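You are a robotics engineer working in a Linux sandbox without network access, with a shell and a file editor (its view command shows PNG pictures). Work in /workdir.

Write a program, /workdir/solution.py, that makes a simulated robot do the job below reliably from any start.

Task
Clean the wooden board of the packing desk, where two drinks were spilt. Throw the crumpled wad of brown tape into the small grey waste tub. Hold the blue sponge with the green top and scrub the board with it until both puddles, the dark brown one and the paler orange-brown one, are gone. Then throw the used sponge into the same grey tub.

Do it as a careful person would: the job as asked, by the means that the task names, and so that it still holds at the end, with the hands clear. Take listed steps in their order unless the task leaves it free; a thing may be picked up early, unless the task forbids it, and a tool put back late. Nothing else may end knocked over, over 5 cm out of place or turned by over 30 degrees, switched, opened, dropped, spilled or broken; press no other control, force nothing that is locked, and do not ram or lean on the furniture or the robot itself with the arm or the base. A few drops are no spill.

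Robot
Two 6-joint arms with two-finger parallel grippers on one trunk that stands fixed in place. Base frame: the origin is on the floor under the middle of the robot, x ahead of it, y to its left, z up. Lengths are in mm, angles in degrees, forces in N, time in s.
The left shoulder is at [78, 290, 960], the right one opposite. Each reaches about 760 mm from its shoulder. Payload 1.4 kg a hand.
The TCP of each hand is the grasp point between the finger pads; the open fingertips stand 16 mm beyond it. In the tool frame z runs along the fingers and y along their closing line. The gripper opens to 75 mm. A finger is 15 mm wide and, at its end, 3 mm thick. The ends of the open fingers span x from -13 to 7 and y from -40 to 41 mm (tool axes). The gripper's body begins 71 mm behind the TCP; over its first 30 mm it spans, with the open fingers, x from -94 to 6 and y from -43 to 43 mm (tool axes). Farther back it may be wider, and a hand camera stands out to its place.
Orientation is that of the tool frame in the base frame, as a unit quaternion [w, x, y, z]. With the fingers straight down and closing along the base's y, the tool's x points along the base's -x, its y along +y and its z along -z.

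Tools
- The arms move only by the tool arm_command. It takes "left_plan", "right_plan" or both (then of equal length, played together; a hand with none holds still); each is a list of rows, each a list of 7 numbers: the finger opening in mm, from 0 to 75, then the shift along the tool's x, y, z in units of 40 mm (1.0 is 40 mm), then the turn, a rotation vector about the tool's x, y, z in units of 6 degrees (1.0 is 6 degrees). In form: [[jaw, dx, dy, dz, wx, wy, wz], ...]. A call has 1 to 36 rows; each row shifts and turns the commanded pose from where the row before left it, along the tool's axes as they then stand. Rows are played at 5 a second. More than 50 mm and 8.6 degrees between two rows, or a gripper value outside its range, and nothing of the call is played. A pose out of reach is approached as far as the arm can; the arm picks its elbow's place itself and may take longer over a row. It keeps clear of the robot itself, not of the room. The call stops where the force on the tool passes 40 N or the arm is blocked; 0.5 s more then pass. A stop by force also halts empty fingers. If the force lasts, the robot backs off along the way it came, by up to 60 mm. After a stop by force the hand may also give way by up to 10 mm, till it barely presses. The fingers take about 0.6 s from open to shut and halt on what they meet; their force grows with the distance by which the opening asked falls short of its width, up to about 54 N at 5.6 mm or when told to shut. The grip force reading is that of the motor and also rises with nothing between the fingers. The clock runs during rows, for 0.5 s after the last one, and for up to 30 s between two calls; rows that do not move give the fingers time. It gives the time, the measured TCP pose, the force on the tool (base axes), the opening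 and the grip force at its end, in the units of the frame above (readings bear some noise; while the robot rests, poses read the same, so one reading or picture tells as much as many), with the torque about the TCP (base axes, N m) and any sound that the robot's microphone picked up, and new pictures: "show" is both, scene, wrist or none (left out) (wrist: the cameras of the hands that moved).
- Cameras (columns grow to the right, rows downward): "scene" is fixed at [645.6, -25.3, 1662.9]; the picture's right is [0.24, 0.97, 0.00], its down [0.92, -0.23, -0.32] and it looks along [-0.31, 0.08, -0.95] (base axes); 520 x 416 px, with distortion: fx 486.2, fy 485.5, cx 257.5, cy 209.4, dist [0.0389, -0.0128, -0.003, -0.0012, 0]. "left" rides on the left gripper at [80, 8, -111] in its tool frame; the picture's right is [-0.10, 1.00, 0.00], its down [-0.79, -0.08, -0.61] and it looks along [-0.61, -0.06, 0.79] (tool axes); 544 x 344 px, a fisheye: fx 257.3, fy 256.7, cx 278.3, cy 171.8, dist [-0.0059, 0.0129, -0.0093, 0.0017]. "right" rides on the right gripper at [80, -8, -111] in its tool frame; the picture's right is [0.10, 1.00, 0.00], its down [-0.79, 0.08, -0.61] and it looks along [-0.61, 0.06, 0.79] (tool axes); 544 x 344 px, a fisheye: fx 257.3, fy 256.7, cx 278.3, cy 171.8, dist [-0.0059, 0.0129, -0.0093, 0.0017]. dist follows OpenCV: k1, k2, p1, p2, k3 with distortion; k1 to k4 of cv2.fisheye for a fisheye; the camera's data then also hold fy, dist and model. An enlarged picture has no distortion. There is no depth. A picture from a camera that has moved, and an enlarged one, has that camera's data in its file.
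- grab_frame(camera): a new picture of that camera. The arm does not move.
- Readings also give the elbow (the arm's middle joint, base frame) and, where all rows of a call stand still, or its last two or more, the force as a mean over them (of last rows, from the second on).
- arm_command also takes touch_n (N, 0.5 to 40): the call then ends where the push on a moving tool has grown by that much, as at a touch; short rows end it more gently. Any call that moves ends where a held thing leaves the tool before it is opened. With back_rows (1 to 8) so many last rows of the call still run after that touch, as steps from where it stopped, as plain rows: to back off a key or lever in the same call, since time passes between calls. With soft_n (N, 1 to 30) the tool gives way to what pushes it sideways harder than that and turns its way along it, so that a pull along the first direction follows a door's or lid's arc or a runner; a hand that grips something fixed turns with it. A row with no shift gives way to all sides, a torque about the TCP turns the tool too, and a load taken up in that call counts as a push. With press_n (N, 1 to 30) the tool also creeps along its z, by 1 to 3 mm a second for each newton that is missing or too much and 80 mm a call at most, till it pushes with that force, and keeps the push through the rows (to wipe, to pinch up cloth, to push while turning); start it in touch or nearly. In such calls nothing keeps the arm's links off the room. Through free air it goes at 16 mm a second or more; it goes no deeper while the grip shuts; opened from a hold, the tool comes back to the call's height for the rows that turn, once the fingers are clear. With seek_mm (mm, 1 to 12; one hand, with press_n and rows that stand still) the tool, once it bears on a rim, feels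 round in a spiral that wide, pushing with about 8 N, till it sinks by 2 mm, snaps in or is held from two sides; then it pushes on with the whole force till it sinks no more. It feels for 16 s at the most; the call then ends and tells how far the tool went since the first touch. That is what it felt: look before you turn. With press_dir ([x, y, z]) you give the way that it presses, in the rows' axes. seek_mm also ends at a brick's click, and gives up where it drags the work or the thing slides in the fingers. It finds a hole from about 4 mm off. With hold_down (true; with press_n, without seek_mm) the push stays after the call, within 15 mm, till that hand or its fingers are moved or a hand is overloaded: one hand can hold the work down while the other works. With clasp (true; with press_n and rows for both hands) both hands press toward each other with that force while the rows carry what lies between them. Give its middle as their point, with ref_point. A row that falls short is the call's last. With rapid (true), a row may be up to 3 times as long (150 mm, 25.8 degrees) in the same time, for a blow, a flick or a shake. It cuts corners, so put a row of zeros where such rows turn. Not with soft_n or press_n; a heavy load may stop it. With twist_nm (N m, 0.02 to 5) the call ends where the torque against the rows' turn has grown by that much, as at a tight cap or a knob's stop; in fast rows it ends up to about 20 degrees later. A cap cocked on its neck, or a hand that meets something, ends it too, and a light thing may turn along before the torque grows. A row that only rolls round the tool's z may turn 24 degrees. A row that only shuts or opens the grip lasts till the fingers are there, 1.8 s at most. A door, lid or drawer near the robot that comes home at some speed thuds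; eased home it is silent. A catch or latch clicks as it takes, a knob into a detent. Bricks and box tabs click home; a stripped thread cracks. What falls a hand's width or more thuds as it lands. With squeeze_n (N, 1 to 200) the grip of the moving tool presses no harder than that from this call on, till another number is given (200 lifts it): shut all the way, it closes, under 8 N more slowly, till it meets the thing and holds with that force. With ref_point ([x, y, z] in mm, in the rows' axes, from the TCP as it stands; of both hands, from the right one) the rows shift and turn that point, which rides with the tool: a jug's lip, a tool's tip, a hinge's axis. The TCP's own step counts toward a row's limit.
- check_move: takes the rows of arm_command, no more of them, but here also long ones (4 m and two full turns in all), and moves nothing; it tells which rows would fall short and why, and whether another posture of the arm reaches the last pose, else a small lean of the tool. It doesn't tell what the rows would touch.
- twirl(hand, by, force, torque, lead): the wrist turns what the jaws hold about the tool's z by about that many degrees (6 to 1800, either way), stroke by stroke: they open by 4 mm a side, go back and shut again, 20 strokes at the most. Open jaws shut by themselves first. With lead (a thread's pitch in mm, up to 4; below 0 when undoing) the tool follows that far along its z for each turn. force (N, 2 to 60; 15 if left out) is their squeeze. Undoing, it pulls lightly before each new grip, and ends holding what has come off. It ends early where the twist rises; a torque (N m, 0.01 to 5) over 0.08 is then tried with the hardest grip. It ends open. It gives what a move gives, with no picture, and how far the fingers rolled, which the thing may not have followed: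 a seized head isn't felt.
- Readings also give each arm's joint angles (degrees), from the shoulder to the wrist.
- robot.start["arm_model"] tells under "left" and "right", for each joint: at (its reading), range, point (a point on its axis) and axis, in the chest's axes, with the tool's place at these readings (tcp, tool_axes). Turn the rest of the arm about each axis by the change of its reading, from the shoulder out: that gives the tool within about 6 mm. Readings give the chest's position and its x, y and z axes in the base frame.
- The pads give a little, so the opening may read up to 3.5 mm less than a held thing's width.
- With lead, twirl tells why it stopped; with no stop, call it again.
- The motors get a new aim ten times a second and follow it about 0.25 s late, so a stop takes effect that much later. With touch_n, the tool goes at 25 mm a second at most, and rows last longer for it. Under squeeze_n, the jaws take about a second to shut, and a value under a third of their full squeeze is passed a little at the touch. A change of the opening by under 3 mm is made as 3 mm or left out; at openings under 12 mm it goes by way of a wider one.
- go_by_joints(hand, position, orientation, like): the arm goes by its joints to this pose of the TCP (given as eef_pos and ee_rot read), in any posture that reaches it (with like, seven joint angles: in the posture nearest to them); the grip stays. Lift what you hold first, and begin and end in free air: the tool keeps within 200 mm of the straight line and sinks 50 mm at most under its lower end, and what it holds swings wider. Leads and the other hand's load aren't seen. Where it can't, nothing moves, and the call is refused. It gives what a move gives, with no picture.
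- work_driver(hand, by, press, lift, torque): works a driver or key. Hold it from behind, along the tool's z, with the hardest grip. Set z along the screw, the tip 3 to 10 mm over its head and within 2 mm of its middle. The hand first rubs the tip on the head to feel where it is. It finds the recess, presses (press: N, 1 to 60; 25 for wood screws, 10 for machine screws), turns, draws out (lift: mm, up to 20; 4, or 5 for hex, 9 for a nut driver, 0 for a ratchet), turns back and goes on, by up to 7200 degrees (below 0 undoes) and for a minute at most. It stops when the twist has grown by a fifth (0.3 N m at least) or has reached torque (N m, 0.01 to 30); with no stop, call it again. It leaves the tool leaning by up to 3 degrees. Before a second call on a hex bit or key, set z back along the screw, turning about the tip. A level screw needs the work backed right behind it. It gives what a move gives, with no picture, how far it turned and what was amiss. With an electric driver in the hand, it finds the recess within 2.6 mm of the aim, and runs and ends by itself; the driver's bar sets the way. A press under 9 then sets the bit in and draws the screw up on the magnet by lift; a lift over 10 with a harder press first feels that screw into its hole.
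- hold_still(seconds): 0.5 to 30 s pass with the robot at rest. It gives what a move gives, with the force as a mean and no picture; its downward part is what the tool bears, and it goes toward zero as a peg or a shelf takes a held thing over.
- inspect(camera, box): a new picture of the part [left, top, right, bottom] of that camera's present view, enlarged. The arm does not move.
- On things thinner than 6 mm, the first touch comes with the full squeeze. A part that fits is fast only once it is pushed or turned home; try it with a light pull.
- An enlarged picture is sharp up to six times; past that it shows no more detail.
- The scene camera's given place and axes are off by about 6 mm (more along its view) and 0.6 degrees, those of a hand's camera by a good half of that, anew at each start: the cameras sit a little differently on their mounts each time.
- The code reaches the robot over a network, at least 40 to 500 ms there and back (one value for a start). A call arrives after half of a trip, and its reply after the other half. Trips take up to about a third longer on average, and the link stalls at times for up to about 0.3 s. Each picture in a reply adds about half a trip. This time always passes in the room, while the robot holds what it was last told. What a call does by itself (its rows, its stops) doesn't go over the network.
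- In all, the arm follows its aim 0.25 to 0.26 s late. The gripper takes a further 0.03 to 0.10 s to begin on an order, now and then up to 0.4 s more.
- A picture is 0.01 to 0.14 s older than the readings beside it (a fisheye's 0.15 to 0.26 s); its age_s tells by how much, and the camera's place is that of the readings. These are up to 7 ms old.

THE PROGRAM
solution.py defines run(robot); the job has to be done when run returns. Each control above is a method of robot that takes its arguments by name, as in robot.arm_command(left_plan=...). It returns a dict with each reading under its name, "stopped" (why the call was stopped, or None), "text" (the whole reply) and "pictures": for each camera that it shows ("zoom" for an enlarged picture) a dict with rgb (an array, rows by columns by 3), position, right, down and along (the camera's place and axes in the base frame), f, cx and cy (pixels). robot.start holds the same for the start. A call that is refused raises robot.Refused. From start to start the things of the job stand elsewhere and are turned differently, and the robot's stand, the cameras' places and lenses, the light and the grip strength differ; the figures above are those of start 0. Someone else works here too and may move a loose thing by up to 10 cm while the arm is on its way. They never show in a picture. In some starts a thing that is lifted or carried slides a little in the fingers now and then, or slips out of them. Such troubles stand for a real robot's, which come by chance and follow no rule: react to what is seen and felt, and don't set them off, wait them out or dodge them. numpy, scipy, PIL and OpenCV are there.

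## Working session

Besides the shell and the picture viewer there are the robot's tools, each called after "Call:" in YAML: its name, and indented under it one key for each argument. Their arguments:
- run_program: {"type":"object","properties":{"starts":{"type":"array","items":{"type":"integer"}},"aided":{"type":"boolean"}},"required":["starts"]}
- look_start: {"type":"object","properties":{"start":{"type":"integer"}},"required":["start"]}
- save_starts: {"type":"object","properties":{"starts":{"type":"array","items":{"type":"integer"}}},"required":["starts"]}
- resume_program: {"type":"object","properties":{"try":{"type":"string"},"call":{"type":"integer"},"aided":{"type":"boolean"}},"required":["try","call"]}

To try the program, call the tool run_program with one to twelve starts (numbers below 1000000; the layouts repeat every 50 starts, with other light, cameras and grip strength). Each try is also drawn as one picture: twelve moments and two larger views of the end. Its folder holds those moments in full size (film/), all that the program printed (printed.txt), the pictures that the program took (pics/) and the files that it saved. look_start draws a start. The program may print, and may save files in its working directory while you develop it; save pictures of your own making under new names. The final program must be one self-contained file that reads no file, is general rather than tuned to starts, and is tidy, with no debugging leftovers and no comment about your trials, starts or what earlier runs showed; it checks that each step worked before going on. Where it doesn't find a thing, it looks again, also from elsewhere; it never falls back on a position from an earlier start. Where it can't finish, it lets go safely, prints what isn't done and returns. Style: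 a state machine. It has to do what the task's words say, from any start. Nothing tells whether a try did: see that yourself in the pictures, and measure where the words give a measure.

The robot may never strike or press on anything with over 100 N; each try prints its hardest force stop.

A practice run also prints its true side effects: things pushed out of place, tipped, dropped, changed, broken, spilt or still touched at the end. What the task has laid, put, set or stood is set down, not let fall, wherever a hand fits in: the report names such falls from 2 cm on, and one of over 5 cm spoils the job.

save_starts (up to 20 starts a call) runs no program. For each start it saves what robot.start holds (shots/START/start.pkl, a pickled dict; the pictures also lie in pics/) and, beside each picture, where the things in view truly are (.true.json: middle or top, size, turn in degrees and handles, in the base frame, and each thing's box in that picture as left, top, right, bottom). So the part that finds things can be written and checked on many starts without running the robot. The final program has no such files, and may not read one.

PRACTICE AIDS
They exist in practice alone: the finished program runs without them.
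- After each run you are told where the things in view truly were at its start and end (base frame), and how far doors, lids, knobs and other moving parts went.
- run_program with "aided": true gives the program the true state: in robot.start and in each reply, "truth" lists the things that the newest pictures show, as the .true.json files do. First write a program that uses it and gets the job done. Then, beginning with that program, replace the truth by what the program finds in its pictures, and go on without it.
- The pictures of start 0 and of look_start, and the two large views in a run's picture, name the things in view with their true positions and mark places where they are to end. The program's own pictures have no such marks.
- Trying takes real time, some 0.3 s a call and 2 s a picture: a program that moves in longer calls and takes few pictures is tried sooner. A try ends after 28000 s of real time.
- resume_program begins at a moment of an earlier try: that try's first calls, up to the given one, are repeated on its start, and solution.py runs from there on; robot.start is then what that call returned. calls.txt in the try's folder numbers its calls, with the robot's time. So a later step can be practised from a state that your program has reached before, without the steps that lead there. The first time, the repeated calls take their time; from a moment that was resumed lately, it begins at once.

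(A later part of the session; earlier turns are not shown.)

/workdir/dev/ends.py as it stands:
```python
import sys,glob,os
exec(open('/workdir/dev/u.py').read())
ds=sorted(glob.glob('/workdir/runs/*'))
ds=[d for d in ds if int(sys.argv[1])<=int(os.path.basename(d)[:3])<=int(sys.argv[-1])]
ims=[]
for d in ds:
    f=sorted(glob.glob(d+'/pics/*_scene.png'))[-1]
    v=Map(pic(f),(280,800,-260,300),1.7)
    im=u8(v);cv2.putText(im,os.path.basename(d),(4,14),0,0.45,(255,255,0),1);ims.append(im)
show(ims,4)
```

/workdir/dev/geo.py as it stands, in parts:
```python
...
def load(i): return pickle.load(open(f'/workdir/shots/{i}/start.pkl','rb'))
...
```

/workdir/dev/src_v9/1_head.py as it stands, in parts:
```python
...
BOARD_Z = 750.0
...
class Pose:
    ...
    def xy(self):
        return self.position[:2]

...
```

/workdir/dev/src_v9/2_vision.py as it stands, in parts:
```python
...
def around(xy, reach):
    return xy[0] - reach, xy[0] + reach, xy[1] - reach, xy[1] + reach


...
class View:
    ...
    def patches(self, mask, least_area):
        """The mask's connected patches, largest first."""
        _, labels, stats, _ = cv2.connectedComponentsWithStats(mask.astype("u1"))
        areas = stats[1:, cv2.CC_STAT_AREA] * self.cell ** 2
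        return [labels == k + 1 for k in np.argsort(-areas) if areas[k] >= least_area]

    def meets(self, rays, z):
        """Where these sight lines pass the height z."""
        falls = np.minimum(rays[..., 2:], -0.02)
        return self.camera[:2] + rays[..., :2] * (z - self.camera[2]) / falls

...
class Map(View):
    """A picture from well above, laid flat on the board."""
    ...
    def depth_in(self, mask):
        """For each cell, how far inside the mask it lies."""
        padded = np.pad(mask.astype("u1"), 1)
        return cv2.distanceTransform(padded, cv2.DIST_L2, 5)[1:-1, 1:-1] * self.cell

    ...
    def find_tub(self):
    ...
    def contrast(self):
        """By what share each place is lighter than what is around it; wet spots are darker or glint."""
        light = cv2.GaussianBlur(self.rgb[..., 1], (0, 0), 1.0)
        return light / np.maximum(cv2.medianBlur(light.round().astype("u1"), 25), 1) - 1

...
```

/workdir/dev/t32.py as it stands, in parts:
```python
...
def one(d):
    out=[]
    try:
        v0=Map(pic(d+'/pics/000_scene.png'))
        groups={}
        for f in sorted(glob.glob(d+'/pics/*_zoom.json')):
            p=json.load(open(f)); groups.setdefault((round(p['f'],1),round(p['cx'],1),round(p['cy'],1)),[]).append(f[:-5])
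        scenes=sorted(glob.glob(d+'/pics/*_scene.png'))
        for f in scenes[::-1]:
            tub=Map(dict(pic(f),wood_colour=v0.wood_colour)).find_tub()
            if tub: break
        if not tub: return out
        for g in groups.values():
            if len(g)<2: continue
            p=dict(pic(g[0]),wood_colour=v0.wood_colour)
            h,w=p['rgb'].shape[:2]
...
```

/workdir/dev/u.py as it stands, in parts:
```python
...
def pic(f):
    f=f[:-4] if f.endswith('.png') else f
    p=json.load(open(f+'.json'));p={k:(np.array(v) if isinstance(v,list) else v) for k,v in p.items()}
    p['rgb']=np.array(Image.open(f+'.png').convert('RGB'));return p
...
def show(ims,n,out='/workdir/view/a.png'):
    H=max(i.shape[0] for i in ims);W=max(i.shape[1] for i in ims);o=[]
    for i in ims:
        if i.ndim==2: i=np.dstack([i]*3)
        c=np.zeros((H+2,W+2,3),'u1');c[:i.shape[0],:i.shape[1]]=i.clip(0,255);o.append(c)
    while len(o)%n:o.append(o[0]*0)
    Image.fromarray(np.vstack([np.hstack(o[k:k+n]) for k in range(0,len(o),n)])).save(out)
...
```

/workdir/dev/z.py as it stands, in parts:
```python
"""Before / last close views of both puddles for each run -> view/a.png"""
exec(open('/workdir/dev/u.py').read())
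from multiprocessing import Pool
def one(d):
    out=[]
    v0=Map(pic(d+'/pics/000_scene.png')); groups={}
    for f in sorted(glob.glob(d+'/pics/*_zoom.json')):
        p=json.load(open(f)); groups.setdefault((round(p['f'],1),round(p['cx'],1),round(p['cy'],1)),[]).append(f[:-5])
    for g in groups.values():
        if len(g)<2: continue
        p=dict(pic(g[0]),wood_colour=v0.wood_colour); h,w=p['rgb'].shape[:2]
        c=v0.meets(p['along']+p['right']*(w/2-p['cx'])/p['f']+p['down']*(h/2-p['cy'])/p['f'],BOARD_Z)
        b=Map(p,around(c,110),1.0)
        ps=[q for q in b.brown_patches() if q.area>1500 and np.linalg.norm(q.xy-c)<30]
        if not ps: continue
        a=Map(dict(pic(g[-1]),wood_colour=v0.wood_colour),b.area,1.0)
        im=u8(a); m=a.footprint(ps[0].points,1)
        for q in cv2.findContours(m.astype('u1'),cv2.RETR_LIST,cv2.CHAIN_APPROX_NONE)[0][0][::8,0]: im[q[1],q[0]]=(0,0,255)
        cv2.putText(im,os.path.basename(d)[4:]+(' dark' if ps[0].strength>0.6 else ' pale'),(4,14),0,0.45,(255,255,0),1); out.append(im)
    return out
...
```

View /workdir/view/b.png

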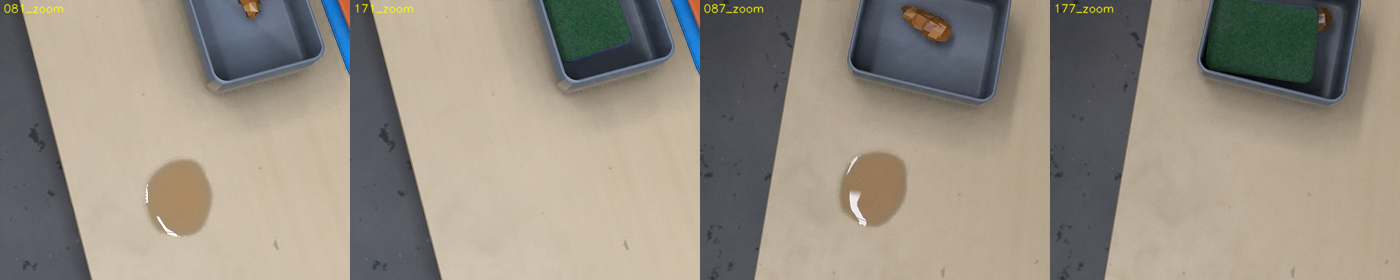

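Call:
run_program:
  starts: [40,41,42,43,44,45,46,47,48,49]

```text
start 40: the program ran to its end; ended at 306 s after 144 calls; force stops 0; side effects: none; picture: runs/044_start40/film.png
truly, at the start (base frame, mm): tape wad middle [542.0, -66.0, 760.0], turned -72.0 degrees; desk waste tub middle [587.0, 36.0, 780.0], turned 45.0 degrees; sponge middle [485.0, 146.0, 766.0]; near dust flap of the y-series carton middle [312.0, 419.0, 867.0], turned to 142.0 degrees (shut 0.0, open 150.0); y-series carton tuck flap middle [436.0, 452.0, 957.0], turned to 18.0 degrees (shut 4.0, open 90.0); y-series carton lid middle [437.0, 451.0, 904.0], turned to 100.0 degrees (shut 0.0, open 175.0); lot k pouch middle [493.0, 385.0, 772.0]; lot k pouch middle [492.0, 384.0, 763.0]; lot k pouch middle [490.0, 382.0, 754.0]; protective film middle [597.0, 278.0, 756.0], its own corners [[516.0, 239.0, 756.0], [568.0, 194.0, 756.0], [672.0, 313.0, 756.0], [619.0, 358.0, 756.0]], 100% lying open; filmed phone screen middle [594.0, 276.0, 754.0], turned -41.0 degrees
truly, at the end (base frame, mm): tape wad middle [610.0, 44.0, 764.0], turned -170.0 degrees; desk waste tub middle [587.0, 35.0, 780.0], turned 45.0 degrees; sponge middle [585.0, 30.0, 778.0]; near dust flap of the y-series carton middle [312.0, 419.0, 867.0], turned to 142.0 degrees (shut 0.0, open 150.0); y-series carton tuck flap middle [436.0, 452.0, 957.0], turned to 18.0 degrees (shut 4.0, open 90.0); y-series carton lid middle [437.0, 451.0, 904.0], turned to 100.0 degrees (shut 0.0, open 175.0); tuck-top y-series carton middle [396.0, 495.0, 801.0], turned -47.0 degrees; lot k pouch middle [493.0, 385.0, 772.0]; lot k pouch middle [492.0, 384.0, 763.0]; lot k pouch middle [490.0, 382.0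, 754.0]; protective film middle [597.0, 278.0, 756.0], its own corners [[516.0, 239.0, 756.0], [568.0, 194.0, 756.0], [672.0, 313.0, 756.0], [619.0, 358.0, 756.0]], 100% lying open; filmed phone screen middle [594.0, 276.0, 754.0], turned -41.0 degrees
truly, parts that move: near dust flap of the y-series carton turns from 0 (shut) to 150 (open) degrees: 142 at the start, 142 to 142 on the way, 142 at the end; y-series carton tuck flap turns from 4 (shut) to 90 (open) degrees: 18 at the start, 18 to 18 on the way, 18 at the end; y-series carton lid turns from 0 (shut) to 175 (open) degrees: 100 at the start, 100 to 100 on the way, 100 at the end; far dust flap of the y-series carton turns from 0 (shut) to 150 (open) degrees: 142 at the start, 142 to 142 on the way, 142 at the end; contact bar turns from 0 (shut) to 110 (open) degrees: 110 at the start, 110 to 110 on the way, 110 at the end; tester switch turns from -12 (shut) to 12 (open) degrees: -12 at the start, -12 to -12 on the way, -12 at the end; test key slides from 0 (shut) to 2 (open) mm: -0 at the start, -0 to -0 on the way, -0 at the end
Done.

start 41: the program ran to its end; ended at 304 s after 139 calls; force stops 0; side effects: none; picture: runs/044_start41/film.png
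truly, at the start (base frame, mm): tape wad middle [554.0, -167.0, 760.0], turned 131.0 degrees; desk waste tub middle [572.0, -36.0, 780.0], turned 151.0 degrees; sponge middle [463.0, 159.0, 766.0]; near dust flap of the y-series carton middle [348.0, 383.0, 867.0], turned to 142.0 degrees (shut 0.0, open 150.0); y-series carton tuck flap middle [471.0, 417.0, 957.0], turned to 18.0 degrees (shut 4.0, open 90.0); y-series carton lid middle [473.0, 415.0, 904.0], turned to 100.0 degrees (shut 0.0, open 175.0); lot k pouch middle [528.0, 350.0, 772.0]; lot k pouch middle [527.0, 349.0, 763.0]; lot k pouch middle [526.0, 347.0, 754.0]; tuck-top y-series carton middle [431.0, 460.0, 801.0], turned -47.0 degrees; protective film middle [632.0, 243.0, 756.0], its own corners [[552.0, 204.0, 756.0], [604.0, 158.0, 756.0], [707.0, 277.0, 756.0], [655.0, 323.0, 756.0]], 100% lying open; filmed phone screen middle [629.0, 240.0, 754.0], turned -41.0 degrees
truly, at the end (base frame, mm): tape wad middle [563.0, 9.0, 765.0], turned 64.0 degrees; desk waste tub middle [572.0, -36.0, 780.0], turned 150.0 degrees; sponge middle [573.0, -42.0, 778.0]; near dust flap of the y-series carton middle [348.0, 383.0, 867.0], turned to 142.0 degrees (shut 0.0, open 150.0); y-series carton tuck flap middle [471.0, 417.0, 957.0], turned to 18.0 degrees (shut 4.0, open 90.0); y-series carton lid middle [473.0, 415.0, 904.0], turned to 100.0 degrees (shut 0.0, open 175.0); tuck-top y-series carton middle [431.0, 460.0, 801.0], turned -47.0 degrees; ink pad middle [283.0, 523.0, 756.0], turned -45.0 degrees; far dust flap of the y-series carton middle [513.0, 537.0, 867.0], turned to 142.0 degrees (shut 0.0, open 150.0); rubber stamp middle [346.0, 587.0, 789.0], turned -45.0 degrees; lot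 k pouch middle [528.0, 350.0, 772.0]; lot k pouch middle [527.0, 349.0, 763.0]; lot k pouch middle [526.0, 347.0, 754.0]; batch card middle [431.0, 672.0, 750.0], turned -45.0 degrees
truly, parts that move: near dust flap of the y-series carton turns from 0 (shut) to 150 (open) degrees: 142 at the start, 142 to 142 on the way, 142 at the end; y-series carton tuck flap turns from 4 (shut) to 90 (open) degrees: 18 at the start, 18 to 18 on the way, 18 at the end; y-series carton lid turns from 0 (shut) to 175 (open) degrees: 100 at the start, 100 to 100 on the way, 100 at the end; far dust flap of the y-series carton turns from 0 (shut) to 150 (open) degrees: 142 at the start, 142 to 142 on the way, 142 at the end; tester switch turns from -12 (shut) to 12 (open) degrees: -12 at the start, -12 to -12 on the way, -12 at the end; contact bar turns from 0 (shut) to 110 (open) degrees: 110 at the start, 110 to 110 on the way, 110 at the end; test key slides from 0 (shut) to 2 (open) mm: -0 at the start, -0 to -0 on the way, -0 at the end
Done.

start 42: the program ran to its end; ended at 288 s after 147 calls; force stops 0; side effects: none; picture: runs/044_start42/film.png
truly, at the start (base frame, mm): tape wad middle [473.0, -60.0, 760.0], turned 70.0 degrees; desk waste tub middle [591.0, -17.0, 780.0], turned 48.0 degrees; sponge middle [495.0, 167.0, 766.0]; near dust flap of the y-series carton middle [348.0, 383.0, 867.0], turned to 142.0 degrees (shut 0.0, open 150.0); y-series carton tuck flap middle [471.0, 417.0, 957.0], turned to 18.0 degrees (shut 4.0, open 90.0); y-series carton lid middle [473.0, 415.0, 904.0], turned to 100.0 degrees (shut 0.0, open 175.0); lot k pouch middle [528.0, 350.0, 772.0]
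truly, at the end (base frame, mm): tape wad middle [641.0, -22.0, 765.0], turned -7.0 degrees; desk waste tub middle [592.0, -17.0, 780.0], turned 48.0 degrees; sponge middle [591.0, -24.0, 780.0]; near dust flap of the y-series carton middle [348.0, 383.0, 867.0], turned to 142.0 degrees (shut 0.0, open 150.0); y-series carton tuck flap middle [471.0, 417.0, 957.0], turned to 18.0 degrees (shut 4.0, open 90.0); y-series carton lid middle [473.0, 415.0, 904.0], turned to 100.0 degrees (shut 0.0, open 175.0); tuck-top y-series carton middle [431.0, 460.0, 801.0], turned -47.0 degrees; lot k pouch middle [528.0, 350.0, 772.0]; lot k pouch middle [527.0, 349.0, 763.0]; lot k pouch middle [526.0, 347.0, 754.0]
truly, parts that move: near dust flap of the y-series carton turns from 0 (shut) to 150 (open) degrees: 142 at the start, 142 to 142 on the way, 142 at the end; y-series carton tuck flap turns from 4 (shut) to 90 (open) degrees: 18 at the start, 18 to 18 on the way, 18 at the end; y-series carton lid turns from 0 (shut) to 175 (open) degrees: 100 at the start, 100 to 100 on the way, 100 at the end; far dust flap of the y-series carton turns from 0 (shut) to 150 (open) degrees: 142 at the start, 142 to 142 on the way, 142 at the end; contact bar turns from 0 (shut) to 110 (open) degrees: 110 at the start, 110 to 110 on the way, 110 at the end
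Done.

start 43: the program ran to its end; ended at 283 s after 111 calls; force stops 0; side effects: none; picture: runs/044_start43/film.png
truly, at the start (base frame, mm): tape wad middle [548.0, -78.0, 760.0], turned 104.0 degrees; desk waste tub middle [607.0, 52.0, 780.0], turned 44.0 degrees; sponge middle [419.0, 232.0, 766.0]; near dust flap of the y-series carton middle [348.0, 454.0, 867.0], turned to 142.0 degrees (shut 0.0, open 150.0); y-series carton tuck flap middle [471.0, 488.0, 957.0], turned to 18.0 degrees (shut 4.0, open 90.0); y-series carton lid middle [472.0, 486.0, 904.0], turned to 100.0 degrees (shut 0.0, open 175.0); lot k pouch middle [528.0, 420.0, 772.0]; lot k pouch middle [527.0, 420.0, 763.0]; lot k pouch middle [525.0, 418.0, 754.0]
truly, at the end (base frame, mm): desk waste tub middle [607.0, 52.0, 780.0], turned 44.0 degrees; sponge middle [605.0, 42.0, 784.0]; near dust flap of the y-series carton middle [348.0, 454.0, 867.0], turned to 142.0 degrees (shut 0.0, open 150.0); y-series carton tuck flap middle [471.0, 488.0, 957.0], turned to 18.0 degrees (shut 4.0, open 90.0); y-series carton lid middle [472.0, 486.0, 904.0], turned to 100.0 degrees (shut 0.0, open 175.0); tuck-top y-series carton middle [431.0, 531.0, 801.0], turned -47.0 degrees; ink pad middle [283.0, 594.0, 756.0], turned -45.0 degrees; far dust flap of the y-series carton middle [513.0, 608.0, 867.0], turned to 142.0 degrees (shut 0.0, open 150.0); lot k pouch middle [528.0, 420.0, 772.0]; lot k pouch middle [527.0, 420.0, 763.0]; lot k pouch middle [525.0, 418.0, 754.0]; rubber stamp middle [346.0, 658.0, 789.0], turned -45.0 degrees; protective film middle [632.0, 314.0, 756.0], its own corners [[551.0, 275.0, 756.0], [604.0, 229.0, 756.0], [707.0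, 348.0, 756.0], [655.0, 394.0, 756.0]], 100% lying open; filmed phone screen middle [629.0, 311.0, 754.0], turned -41.0 degrees
truly, parts that move: near dust flap of the y-series carton turns from 0 (shut) to 150 (open) degrees: 142 at the start, 142 to 142 on the way, 142 at the end; y-series carton tuck flap turns from 4 (shut) to 90 (open) degrees: 18 at the start, 18 to 18 on the way, 18 at the end; y-series carton lid turns from 0 (shut) to 175 (open) degrees: 100 at the start, 100 to 100 on the way, 100 at the end; far dust flap of the y-series carton turns from 0 (shut) to 150 (open) degrees: 142 at the start, 142 to 142 on the way, 142 at the end; contact bar turns from 0 (shut) to 110 (open) degrees: 110 at the start, 110 to 110 on the way, 110 at the end
Done.

start 44: the program ran to its end; ended at 261 s after 110 calls; force stops 0; side effects: none; picture: runs/044_start44/film.png
truly, at the start (base frame, mm): tape wad middle [515.0, -178.0, 760.0], turned 180.0 degrees; desk waste tub middle [563.0, -49.0, 780.0], turned -21.0 degrees; sponge middle [391.0, 158.0, 766.0]; near dust flap of the y-series carton middle [313.0, 349.0, 868.0], turned to 138.0 degrees (shut 0.0, open 150.0); y-series carton tuck flap middle [436.0, 382.0, 957.0], turned to 18.0 degrees (shut 4.0, open 90.0); y-series carton lid middle [437.0, 380.0, 904.0], turned to 100.0 degrees (shut 0.0, open 175.0); lot k pouch middle [493.0, 314.0, 772.0]; lot k pouch middle [492.0, 314.0, 763.0]; lot k pouch middle [490.0, 312.0, 754.0]; tuck-top y-series carton middle [396.0, 424.0, 801.0], turned -47.0 degrees; protective film middle [597.0, 207.0, 756.0], its own corners [[516.0, 168.0, 756.0], [568.0, 123.0, 756.0], [672.0, 242.0, 756.0], [619.0, 287.0, 756.0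]], 100% lying open; filmed phone screen middle [594.0, 205.0, 754.0], turned -41.0 degrees
truly, at the end (base frame, mm): tape wad middle [564.0, -55.0, 764.0], turned -164.0 degrees; desk waste tub middle [562.0, -49.0, 780.0], turned -21.0 degrees; sponge middle [555.0, -50.0, 784.0]; y-series carton tuck flap middle [436.0, 382.0, 957.0], turned to 18.0 degrees (shut 4.0, open 90.0); near dust flap of the y-series carton middle [313.0, 349.0, 868.0], turned to 138.0 degrees (shut 0.0, open 150.0); y-series carton lid middle [437.0, 380.0, 904.0], turned to 100.0 degrees (shut 0.0, open 175.0); tuck-top y-series carton middle [396.0, 424.0, 801.0], turned -47.0 degrees; far dust flap of the y-series carton middle [478.0, 502.0, 867.0], turned to 142.0 degrees (shut 0.0, open 150.0); ink pad middle [247.0, 488.0, 756.0], turned -45.0 degrees; rubber stamp middle [311.0, 552.0, 789.0], turned -45.0 degrees; lot k pouch middle [493.0, 314.0, 772.0]; lot k pouch middle [492.0, 314.0, 763.0]; lot k pouch middle [490.0, 312.0, 754.0]; batch card middle [396.0, 637.0, 750.0], turned -45.0 degrees; protective film middle [597.0, 207.0, 756.0], its own corners [[516.0, 168.0, 756.0], [568.0, 123.0, 756.0], [672.0, 242.0, 756.0], [619.0, 287.0, 756.0]], 100% lying open; filmed phone screen middle [594.0, 205.0, 754.0], turned -41.0 degrees
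truly, parts that move: near dust flap of the y-series carton turns from 0 (shut) to 150 (open) degrees: 138 at the start, 138 to 138 on the way, 138 at the end; y-series carton tuck flap turns from 4 (shut) to 90 (open) degrees: 18 at the start, 18 to 18 on the way, 18 at the end; y-series carton lid turns from 0 (shut) to 175 (open) degrees: 100 at the start, 100 to 100 on the way, 100 at the end; far dust flap of the y-series carton turns from 0 (shut) to 150 (open) degrees: 142 at the start, 142 to 142 on the way, 142 at the end; contact bar turns from 0 (shut) to 110 (open) degrees: 110 at the start, 110 to 110 on the way, 110 at the end; tester switch turns from -12 (shut) to 12 (open) degrees: -12 at the start, -12 to -12 on the way, -12 at the end; test key slides from 0 (shut) to 2 (open) mm: -0 at the start, -0 to -0 on the way, -0 at the end
Done.

start 45: the program ran to its end; ended at 309 s after 143 calls; force stops 0; side effects: none; picture: runs/044_start45/film.png
truly, at the start (base frame, mm): tape wad middle [475.0, -14.0, 760.0], turned 85.0 degrees; desk waste tub middle [622.0, 71.0, 780.0], turned 45.0 degrees; sponge middle [526.0, 183.0, 766.0]; near dust flap of the y-series carton middle [348.0, 454.0, 867.0], turned to 142.0 degrees (shut 0.0, open 150.0); y-series carton tuck flap middle [471.0, 488.0, 957.0], turned to 18.0 degrees (shut 4.0, open 90.0); y-series carton lid middle [472.0, 486.0, 904.0], turned to 100.0 degrees (shut 0.0, open 175.0); lot k pouch middle [528.0, 420.0, 772.0]; lot k pouch middle [527.0, 420.0, 763.0]; lot k pouch middle [525.0, 418.0, 754.0]; protective film middle [632.0, 314.0, 756.0], its own corners [[551.0, 275.0, 756.0], [604.0, 229.0, 756.0], [707.0, 348.0, 756.0], [655.0, 394.0,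 756.0]], 100% lying open; filmed phone screen middle [629.0, 311.0, 754.0], turned -41.0 degrees
truly, at the end (base frame, mm): tape wad middle [639.0, 24.0, 765.0], turned -147.0 degrees; desk waste tub middle [622.0, 71.0, 780.0], turned 45.0 degrees; sponge middle [623.0, 67.0, 779.0]; y-series carton lid middle [472.0, 486.0, 904.0], turned to 100.0 degrees (shut 0.0, open 175.0); tuck-top y-series carton middle [431.0, 531.0, 801.0], turned -47.0 degrees; lot k pouch middle [528.0, 420.0, 772.0]; lot k pouch middle [527.0, 420.0, 763.0]; lot k pouch middle [525.0, 418.0, 754.0]; protective film middle [632.0, 314.0, 756.0], its own corners [[551.0, 275.0, 756.0], [604.0, 229.0, 756.0], [707.0, 348.0, 756.0], [655.0, 394.0, 756.0]], 100% lying open; filmed phone screen middle [629.0, 311.0, 754.0], turned -41.0 degrees
truly, parts that move: near dust flap of the y-series carton turns from 0 (shut) to 150 (open) degrees: 142 at the start, 142 to 142 on the way, 142 at the end; y-series carton tuck flap turns from 4 (shut) to 90 (open) degrees: 18 at the start, 18 to 18 on the way, 18 at the end; y-series carton lid turns from 0 (shut) to 175 (open) degrees: 100 at the start, 100 to 100 on the way, 100 at the end; far dust flap of the y-series carton turns from 0 (shut) to 150 (open) degrees: 142 at the start, 142 to 142 on the way, 142 at the end; contact bar turns from 0 (shut) to 110 (open) degrees: 110 at the start, 110 to 110 on the way, 110 at the end; kitchen scale tare button slides from 0 (shut) to 2 (open) mm: -0 at the start, -0 to -0 on the way, -0 at the end
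Done.

start 46: the program ran to its end; ended at 335 s after 141 calls; force stops 0; side effects: none; picture: runs/044_start46/film.png
truly, at the start (base frame, mm): tape wad middle [480.0, -50.0, 760.0], turned -144.0 degrees; desk waste tub middle [577.0, 48.0, 780.0], turned 127.0 degrees; sponge middle [508.0, 161.0, 766.0]; near dust flap of the y-series carton middle [312.0, 419.0, 867.0], turned to 142.0 degrees (shut 0.0, open 150.0); y-series carton tuck flap middle [436.0, 452.0, 957.0], turned to 18.0 degrees (shut 4.0, open 90.0); y-series carton lid middle [437.0, 451.0, 904.0], turned to 100.0 degrees (shut 0.0, open 175.0); lot k pouch middle [493.0, 385.0, 772.0]; lot k pouch middle [492.0, 384.0, 763.0]; lot k pouch middle [490.0, 382.0, 754.0]; protective film middle [597.0, 278.0, 756.0], its own corners [[516.0, 239.0, 756.0], [568.0, 194.0, 756.0], [672.0, 313.0, 756.0], [619.0, 358.0, 756.0]], 100% lying open; filmed phone screen middle [594.0, 276.0, 754.0], turned -41.0 degrees; tuck-top y-series carton middle [396.0, 495.0, 801.0], turned -47.0 degrees; bare phone screen middle [655.0, 210.0, 754.0], turned -48.0 degrees
truly, at the end (base frame, mm): tape wad middle [575.0, 22.0, 764.0], turned 154.0 degrees; desk waste tub middle [577.0, 48.0, 780.0], turned 127.0 degrees; sponge middle [574.0, 48.0, 780.0]; near dust flap of the y-series carton middle [312.0, 419.0, 867.0], turned to 142.0 degrees (shut 0.0, open 150.0); y-series carton tuck flap middle [436.0, 452.0, 957.0], turned to 18.0 degrees (shut 4.0, open 90.0); y-series carton lid middle [437.0, 451.0, 904.0], turned to 100.0 degrees (shut 0.0, open 175.0); tuck-top y-series carton middle [396.0, 495.0, 801.0], turned -47.0 degrees; far dust flap of the y-series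 carton middle [478.0, 573.0, 867.0], turned to 142.0 degrees (shut 0.0, open 150.0); lot k pouch middle [493.0, 385.0, 772.0]; ink pad middle [247.0, 559.0, 756.0], turned -45.0 degrees; lot k pouch middle [492.0, 384.0, 763.0]; lot k pouch middle [490.0, 382.0, 754.0]; rubber stamp middle [311.0, 622.0, 789.0], turned -45.0 degrees; protective film middle [597.0, 278.0, 756.0], its own corners [[516.0, 239.0, 756.0], [568.0, 194.0, 756.0], [672.0, 313.0, 756.0], [619.0, 358.0, 756.0]], 100% lying open; filmed phone screen middle [594.0, 276.0, 754.0], turned -41.0 degrees; batch card middle [396.0, 707.0, 750.0], turned -45.0 degrees
truly, parts that move: near dust flap of the y-series carton turns from 0 (shut) to 150 (open) degrees: 142 at the start, 142 to 142 on the way, 142 at the end; y-series carton tuck flap turns from 4 (shut) to 90 (open) degrees: 18 at the start, 18 to 18 on the way, 18 at the end; y-series carton lid turns from 0 (shut) to 175 (open) degrees: 100 at the start, 100 to 100 on the way, 100 at the end; far dust flap of the y-series carton turns from 0 (shut) to 150 (open) degrees: 142 at the start, 142 to 142 on the way, 142 at the end; contact bar turns from 0 (shut) to 110 (open) degrees: 110 at the start, 110 to 110 on the way, 110 at the end; tester switch turns from -12 (shut) to 12 (open) degrees: -12 at the start, -12 to -12 on the way, -12 at the end; test key slides from 0 (shut) to 2 (open) mm: -0 at the start, -0 to -0 on the way, -0 at the end
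Done.

start 47: the program ran to its end; ended at 321 s after 139 calls; force stops 0; side effects: none; picture: runs/044_start47/film.png
truly, at the start (base frame, mm): tape wad middle [506.0, 5.0, 760.0], turned 175.0 degrees; desk waste tub middle [589.0, 81.0, 780.0], turned 147.0 degrees; sponge middle [422.0, 284.0, 766.0]; near dust flap of the y-series carton middle [313.0, 489.0, 867.0], turned to 142.0 degrees (shut 0.0, open 150.0); y-series carton tuck flap middle [436.0, 523.0, 957.0], turned to 18.0 degrees (shut 4.0, open 90.0); y-series carton lid middle [437.0, 522.0, 904.0], turned to 100.0 degrees (shut 0.0, open 175.0); lot k pouch middle [493.0, 456.0, 772.0]; lot k pouch middle [492.0, 455.0, 763.0]; lot k pouch middle [490.0, 453.0, 754.0]; protective film middle [597.0, 349.0, 756.0], its own corners [[516.0, 310.0, 756.0], [568.0, 264.0, 756.0], [672.0, 383.0, 756.0], [620.0, 429.0, 756.0]], 100% lying open; filmed phone screen middle [594.0, 346.0, 754.0], turned -41.0 degrees
truly, at the end (base frame, mm): tape wad middle [581.0, 61.0, 765.0], turned -156.0 degrees; desk waste tub middle [589.0, 81.0, 780.0], turned 147.0 degrees; sponge middle [598.0, 90.0, 783.0]; y-series carton lid middle [437.0, 522.0, 904.0], turned to 100.0 degrees (shut 0.0, open 175.0); tuck-top y-series carton middle [396.0, 566.0, 801.0], turned -47.0 degrees; lot k pouch middle [493.0, 456.0, 772.0]; lot k pouch middle [492.0, 455.0, 763.0]; lot k pouch middle [490.0, 453.0, 754.0]; protective film middle [597.0, 349.0, 756.0], its own corners [[516.0, 310.0, 756.0], [568.0, 264.0, 756.0], [672.0, 383.0, 756.0], [620.0, 429.0, 756.0]], 100% lying open; filmed phone screen middle [594.0, 346.0, 754.0], turned -41.0 degrees
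truly, parts that move: near dust flap of the y-series carton turns from 0 (shut) to 150 (open) degrees: 142 at the start, 142 to 142 on the way, 142 at the end; y-series carton tuck flap turns from 4 (shut) to 90 (open) degrees: 18 at the start, 18 to 18 on the way, 18 at the end; y-series carton lid turns from 0 (shut) to 175 (open) degrees: 100 at the start, 100 to 100 on the way, 100 at the end; far dust flap of the y-series carton turns from 0 (shut) to 150 (open) degrees: 142 at the start, 142 to 142 on the way, 142 at the end; contact bar turns from 0 (shut) to 110 (open) degrees: 110 at the start, 110 to 110 on the way, 110 at the end
Done.

start 48: the program ran to its end; ended at 499 s after 221 calls; force stops 0; side effects: none; picture: runs/044_start48/film.png
truly, at the start (base frame, mm): tape wad middle [517.0, -36.0, 760.0], turned -136.0 degrees; desk waste tub middle [575.0, 94.0, 780.0], turned -144.0 degrees; sponge middle [469.0, 217.0, 766.0]; near dust flap of the y-series carton middle [313.0, 489.0, 867.0], turned to 142.0 degrees (shut 0.0, open 150.0); y-series carton tuck flap middle [436.0, 523.0, 957.0], turned to 18.0 degrees (shut 4.0, open 90.0); y-series carton lid middle [437.0, 522.0, 904.0], turned to 100.0 degrees (shut 0.0, open 175.0); lot k pouch middle [493.0, 456.0, 772.0]; lot k pouch middle [492.0, 455.0, 763.0]; lot k pouch middle [490.0, 453.0, 754.0]; protective film middle [597.0, 349.0, 756.0], its own corners [[516.0, 310.0, 756.0], [568.0, 264.0, 756.0], [672.0, 383.0, 756.0], [620.0, 429.0, 756.0]], 100% lying open; filmed phone screen middle [594.0, 346.0, 754.0], turned -41.0 degrees
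truly, at the end (base frame, mm): tape wad middle [550.0, 9.0, 779.0], turned 41.0 degrees; desk waste tub middle [578.0, 30.0, 780.0], turned -144.0 degrees; sponge middle [579.0, 36.0, 770.0]; y-series carton tuck flap middle [436.0, 523.0, 957.0], turned to 18.0 degrees (shut 4.0, open 90.0); y-series carton lid middle [437.0, 522.0, 904.0], turned to 100.0 degrees (shut 0.0, open 175.0); tuck-top y-series carton middle [396.0, 566.0, 801.0], turned -47.0 degrees; lot k pouch middle [493.0, 456.0, 772.0]; lot k pouch middle [492.0, 455.0, 763.0]; lot k pouch middle [490.0, 453.0, 754.0]; protective film middle [597.0, 349.0, 756.0], its own corners [[516.0, 310.0, 756.0], [568.0, 264.0, 756.0], [672.0, 383.0, 756.0], [620.0, 429.0, 756.0]], 100% lying open; filmed phone screen middle [594.0, 346.0, 754.0], turned -41.0 degrees
truly, parts that move: near dust flap of the y-series carton turns from 0 (shut) to 150 (open) degrees: 142 at the start, 142 to 142 on the way, 142 at the end; y-series carton tuck flap turns from 4 (shut) to 90 (open) degrees: 18 at the start, 18 to 18 on the way, 18 at the end; y-series carton lid turns from 0 (shut) to 175 (open) degrees: 100 at the start, 100 to 100 on the way, 100 at the end; far dust flap of the y-series carton turns from 0 (shut) to 150 (open) degrees: 142 at the start, 142 to 142 on the way, 142 at the end; contact bar turns from 0 (shut) to 110 (open) degrees: 110 at the start, 110 to 110 on the way, 110 at the end; test key slides from 0 (shut) to 2 (open) mm: -0 at the start, -0 to -0 on the way, -0 at the end
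take_wad: the tub is not where it was
Done.

start 49: the program ran to its end; ended at 392 s after 163 calls; force stops 0; side effects: none; picture: runs/044_start49/film.png
truly, at the start (base frame, mm): tape wad middle [507.0, -99.0, 760.0], turned -103.0 degrees; desk waste tub middle [560.0, 12.0, 780.0], turned 46.0 degrees; sponge middle [478.0, 178.0, 766.0]; near dust flap of the y-series carton middle [312.0, 419.0, 867.0], turned to 142.0 degrees (shut 0.0, open 150.0); y-series carton tuck flap middle [436.0, 452.0, 957.0], turned to 18.0 degrees (shut 4.0, open 90.0); y-series carton lid middle [437.0, 451.0, 904.0], turned to 100.0 degrees (shut 0.0, open 175.0); lot k pouch middle [493.0, 385.0, 772.0]; lot k pouch middle [492.0, 384.0, 763.0]; lot k pouch middle [490.0, 382.0, 754.0]; protective film middle [597.0, 278.0, 756.0], its own corners [[516.0, 239.0, 756.0], [568.0, 194.0, 756.0], [672.0, 313.0, 756.0], [619.0, 358.0, 756.0]], 100% lying open; filmed phone screen middle [594.0, 276.0, 754.0], turned -41.0 degrees; bare phone screen middle [655.0, 210.0, 754.0], turned -48.0 degrees; tuck-top y-series carton middle [396.0, 495.0, 801.0], turned -47.0 degrees; silicone work mat middle [668.0, 216.0, 751.0], turned -44.0 degrees
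truly, at the end (base frame, mm): tape wad middle [537.0, -3.0, 765.0], turned -177.0 degrees; desk waste tub middle [560.0, 12.0, 780.0], turned 46.0 degrees; sponge middle [561.0, 17.0, 781.0]; near dust flap of the y-series carton middle [312.0, 419.0, 867.0], turned to 142.0 degrees (shut 0.0, open 150.0); y-series carton tuck flap middle [436.0, 452.0, 957.0], turned to 18.0 degrees (shut 4.0, open 90.0); y-series carton lid middle [437.0, 451.0, 904.0], turned to 100.0 degrees (shut 0.0, open 175.0); tuck-top y-series carton middle [396.0, 495.0, 801.0], turned -47.0 degrees; lot k pouch middle [493.0, 385.0, 772.0]; lot k pouch middle [492.0, 384.0, 763.0]; lot k pouch middle [490.0, 382.0, 754.0]; protective film middle [597.0, 278.0, 756.0], its own corners [[516.0, 239.0, 756.0], [568.0, 194.0, 756.0], [672.0, 313.0, 756.0], [619.0, 358.0, 756.0]], 100% lying open; filmed phone screen middle [594.0, 276.0, 754.0], turned -41.0 degrees
truly, parts that move: near dust flap of the y-series carton turns from 0 (shut) to 150 (open) degrees: 142 at the start, 142 to 142 on the way, 142 at the end; y-series carton tuck flap turns from 4 (shut) to 90 (open) degrees: 18 at the start, 18 to 18 on the way, 18 at the end; y-series carton lid turns from 0 (shut) to 175 (open) degrees: 100 at the start, 100 to 100 on the way, 100 at the end; far dust flap of the y-series carton turns from 0 (shut) to 150 (open) degrees: 142 at the start, 142 to 142 on the way, 142 at the end; contact bar turns from 0 (shut) to 110 (open) degrees: 110 at the start, 110 to 110 on the way, 110 at the end; tester switch turns from -12 (shut) to 12 (open) degrees: -12 at the start, -12 to -12 on the way, -12 at the end; test key slides from 0 (shut) to 2 (open) mm: -0 at the start, -0 to -0 on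 the way, -0 at the end
Done.
```

```bash
cd /workdir/dev; python3 ends.py 44 44; cp ../view/a.png ../view/b.png; python3 z.py 44
```

```text
10 18
```

View /workdir/view/b.png

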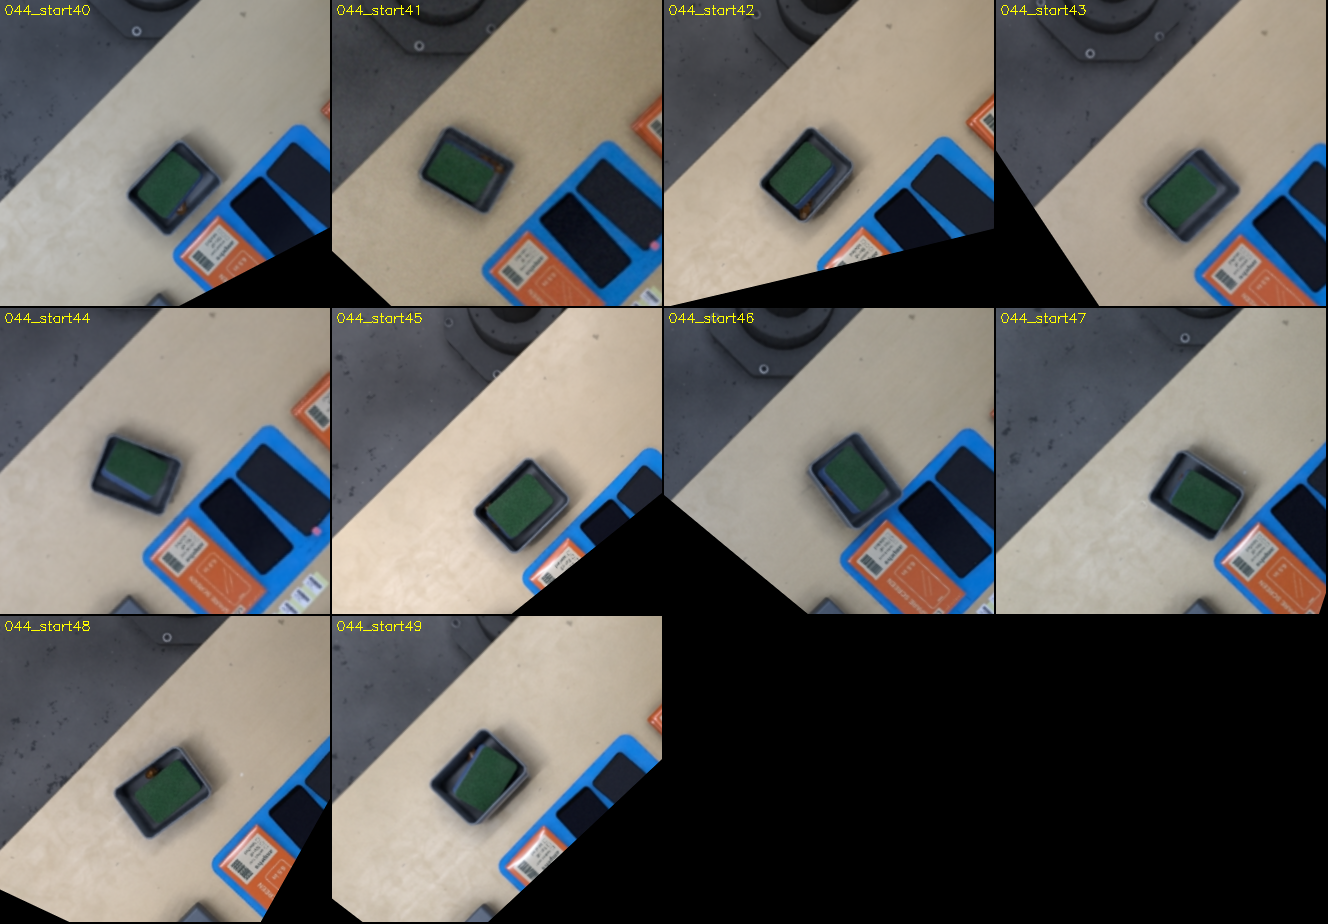

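View /workdir/view/a.png

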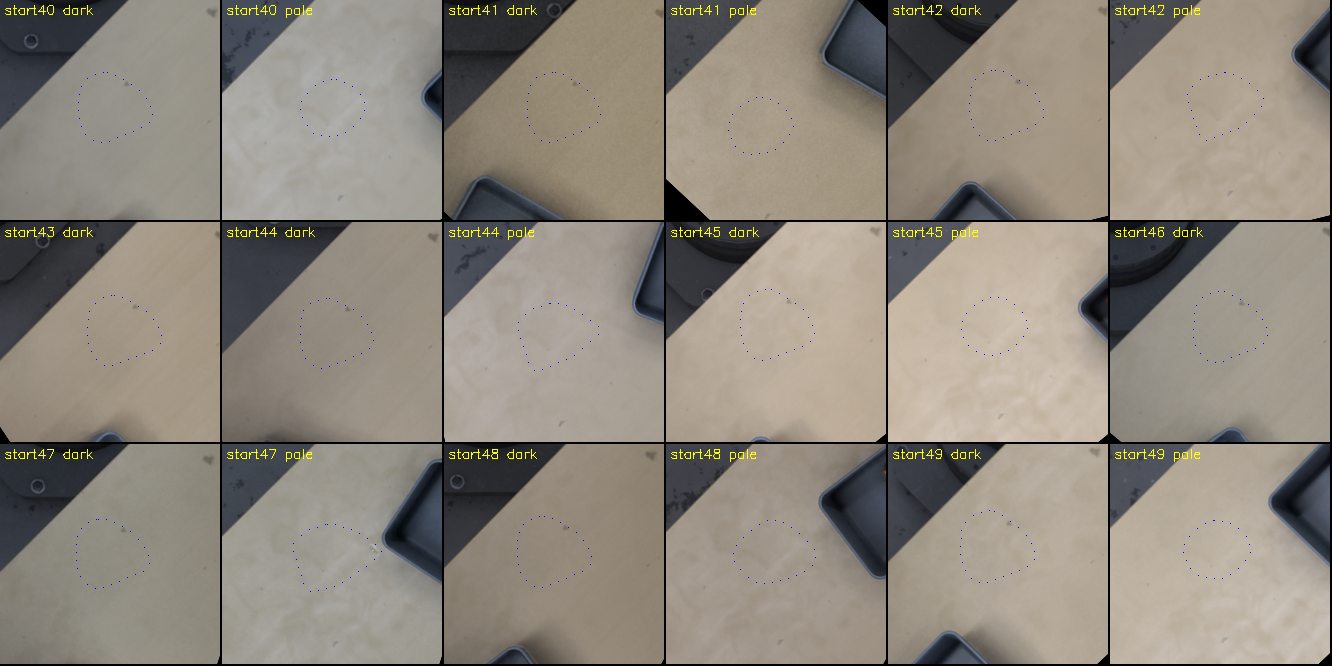

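```bash
cd /workdir/dev; cat > t34.py <<'EOF'
exec(open('/workdir/dev/u.py').read())
ims=[]
def lab(im,t):
    im=im.copy(); cv2.putText(im,t,(4,14),0,0.45,(255,255,0),1); return im
for s in (43,46,47):
    d=f'/workdir/runs/044_start{s}'; groups={}
    v0=Map(pic(d+'/pics/000_scene.png'))
    for f in sorted(glob.glob(d+'/pics/*_zoom.json')):
        p=json.load(open(f)); groups.setdefault((round(p['f'],1),round(p['cx'],1),round(p['cy'],1)),[]).append(f[:-5])
    for g in groups.values():
        p=pic(g[0]); h,w=p['rgb'].shape[:2]
        c=v0.meets(p['along']+p['right']*(w/2-p['cx'])/p['f']+p['down']*(h/2-p['cy'])/p['f'],BOARD_Z)
        if len(g)>1 and c[1]<-40 and c[0]>560:
            for f in (g[0],g[-1]): ims.append(lab(cv2.resize(pic(f)['rgb'],(400,320),interpolation=cv2.INTER_AREA),f'{s} {os.path.basename(f)}'))
            if s==47:
                a=Map(dict(pic(g[-1]),wood_colour=v0.wood_colour),around(c,110),1.0)
                m=(a.contrast()>0.04)&(a.depth_in(a.wood|(a.brown>0))>3)
                print([(int(q.sum()),a.xy[q].mean(0).round(),np.ptp(a.xy[q],axis=0)) for q in a.patches(m,4)][:5])
show(ims,4)
d='/workdir/runs/044_start48'
for f in sorted(glob.glob(d+'/pics/*_scene.png')):
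    t=Map(pic(f)).find_tub()
    if t: print(os.path.basename(f)[:3],t.xy.round(),end='; ')
EOF
python3 t34.py; echo; head -12 ../runs/044_start48/calls.txt | cut -c1-120; for s in 40 41 42 43 44 45 46 47 48 49; do echo -n "$s: "; grep -c . ../runs/044_start$s/calls.txt | tr '\n' ' '; cat ../runs/044_start$s/printed.txt | tr '\n' '|'; echo; done
```

```text
[(31, array([673., -63.]), array([7., 9.])), (24, array([610.,  -8.]), array([7., 7.])), (21, array([620.,  11.]), array([ 7., 10.])), (19, array([690., -29.]), array([3., 6.])), (14, array([618.,  -6.]), array([4., 6.]))]
000 [568.  90.]; 004 [569.  89.]; 007 [569.  89.]; 021 [573.  18.]; 027 [573.  18.]; 030 [573.  18.]; 043 [573.  18.]; 046 [573.  18.]; 064 [573.  18.]; 080 [553.  67.]; 083 [553.  68.]; 086 [553.  68.]; 114 [553.  67.]; 119 [553.  67.]; 122 [553.  67.]; 137 [553.  67.]; 141 [553.  67.]; 163 [553.  67.]; 166 [553.  67.]; 203 [553.  67.]; 217 [573.  25.]; 220 [573.  25.]; 223 [573.  25.]; 
1 4.8 s arm_command
2 7.2 s arm_command
3 7.5 s grab_frame
4 13.2 s arm_command
5 13.5 s grab_frame
6 14.8 s arm_command
7 16.4 s arm_command
8 18.2 s arm_command
9 20.2 s arm_command
10 21.4 s arm_command
11 22.8 s arm_command
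12 24.0 s arm_command
40: 144 Done.|
41: 139 Done.|
42: 147 Done.|
43: 111 Done.|
44: 110 Done.|
45: 143 Done.|
46: 141 Done.|
47: 139 Done.|
48: 221 take_wad: the tub is not where it was|Done.|
49: 163 Done.|
```

View /workdir/view/a.png

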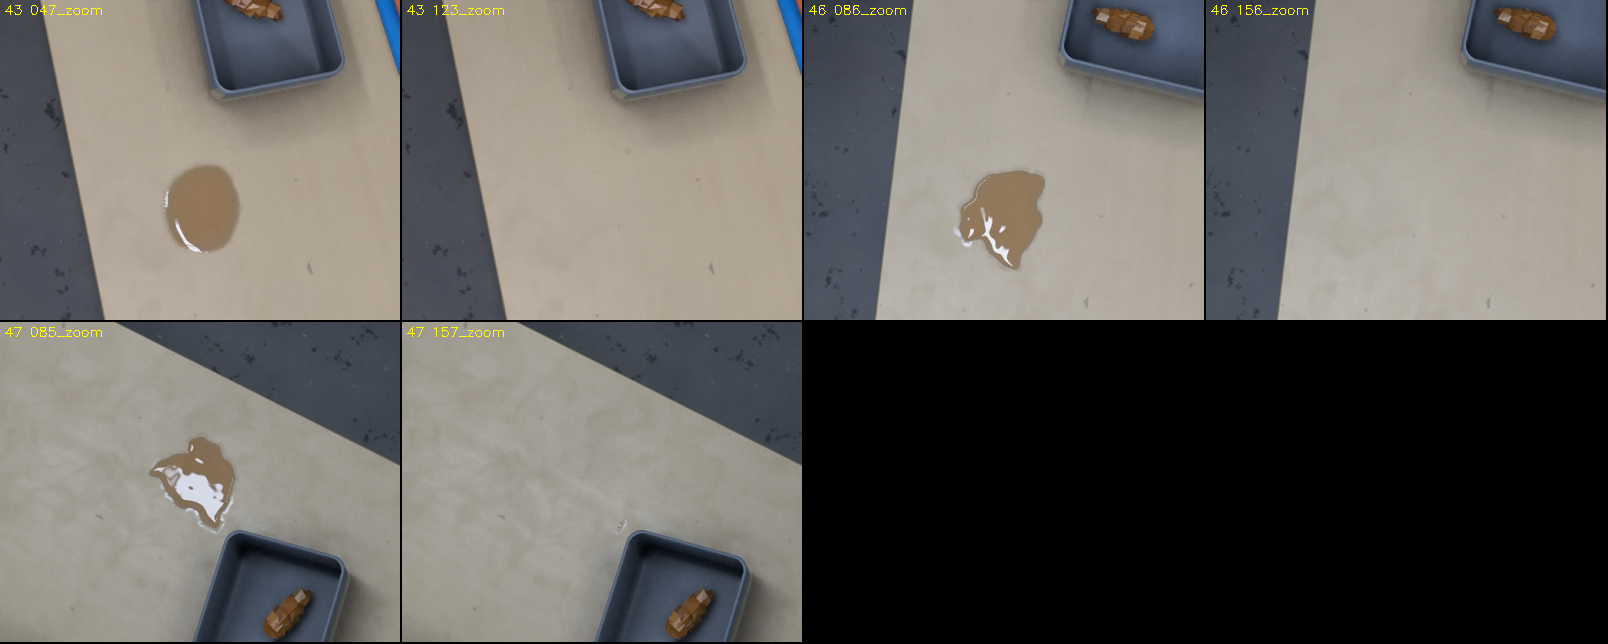

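View /workdir/runs/044_start48/film.png

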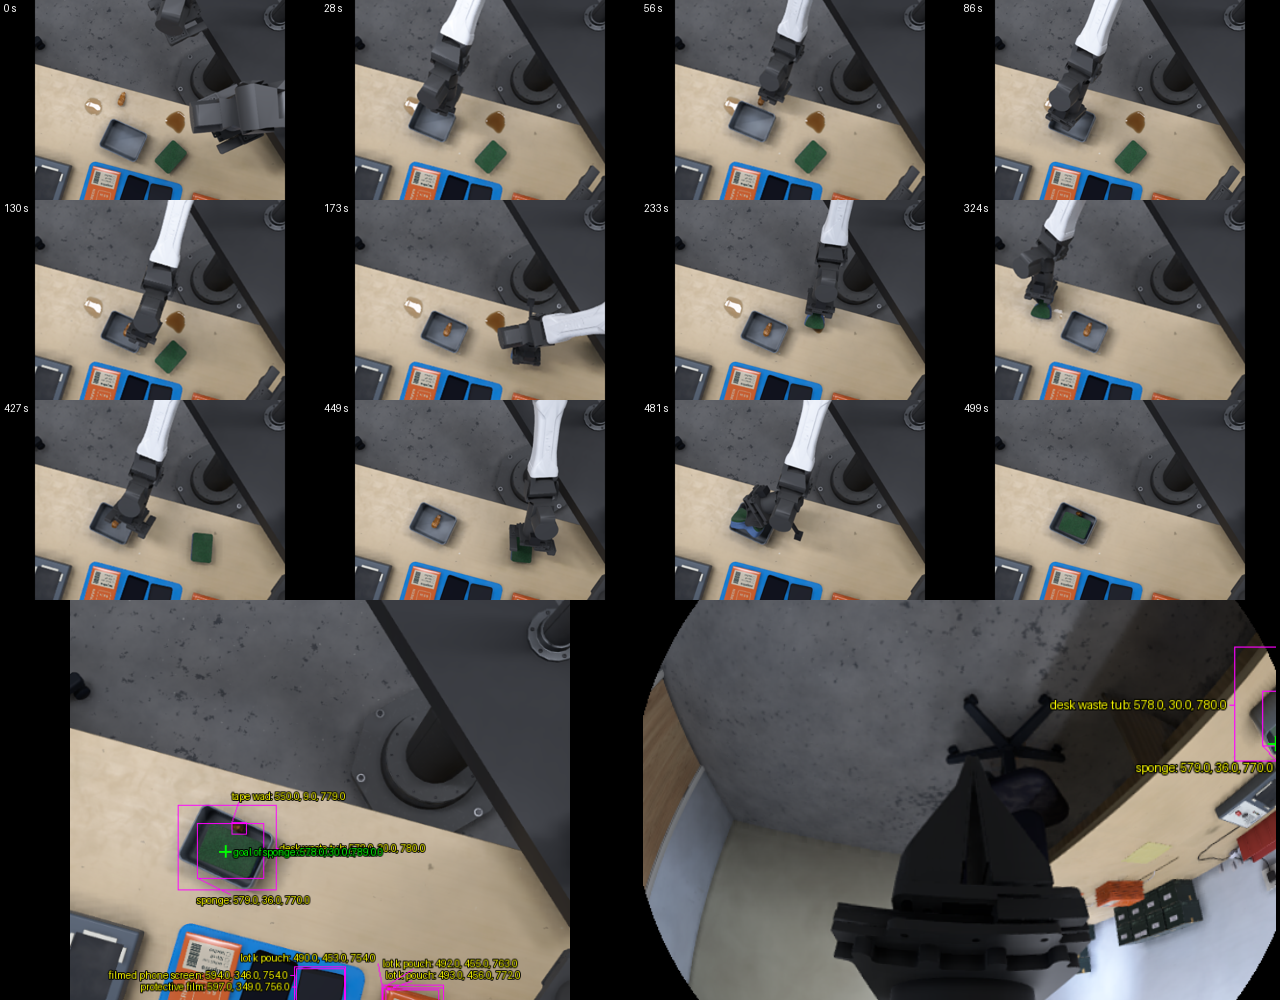

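```bash
cd /workdir; md5sum solution.py; grep -n -E '^(import|from) ' solution.py; tail -3 solution.py
```

```text
4186cf264719ebd653ca0cd8379c1f38  solution.py
7:from dataclasses import dataclass, replace
8:from itertools import product
10:import cv2
11:import numpy as np
12:from scipy.optimize import least_squares
13:from scipy.spatial.transform import Rotation

def run(robot):
    Job(robot).run()
```

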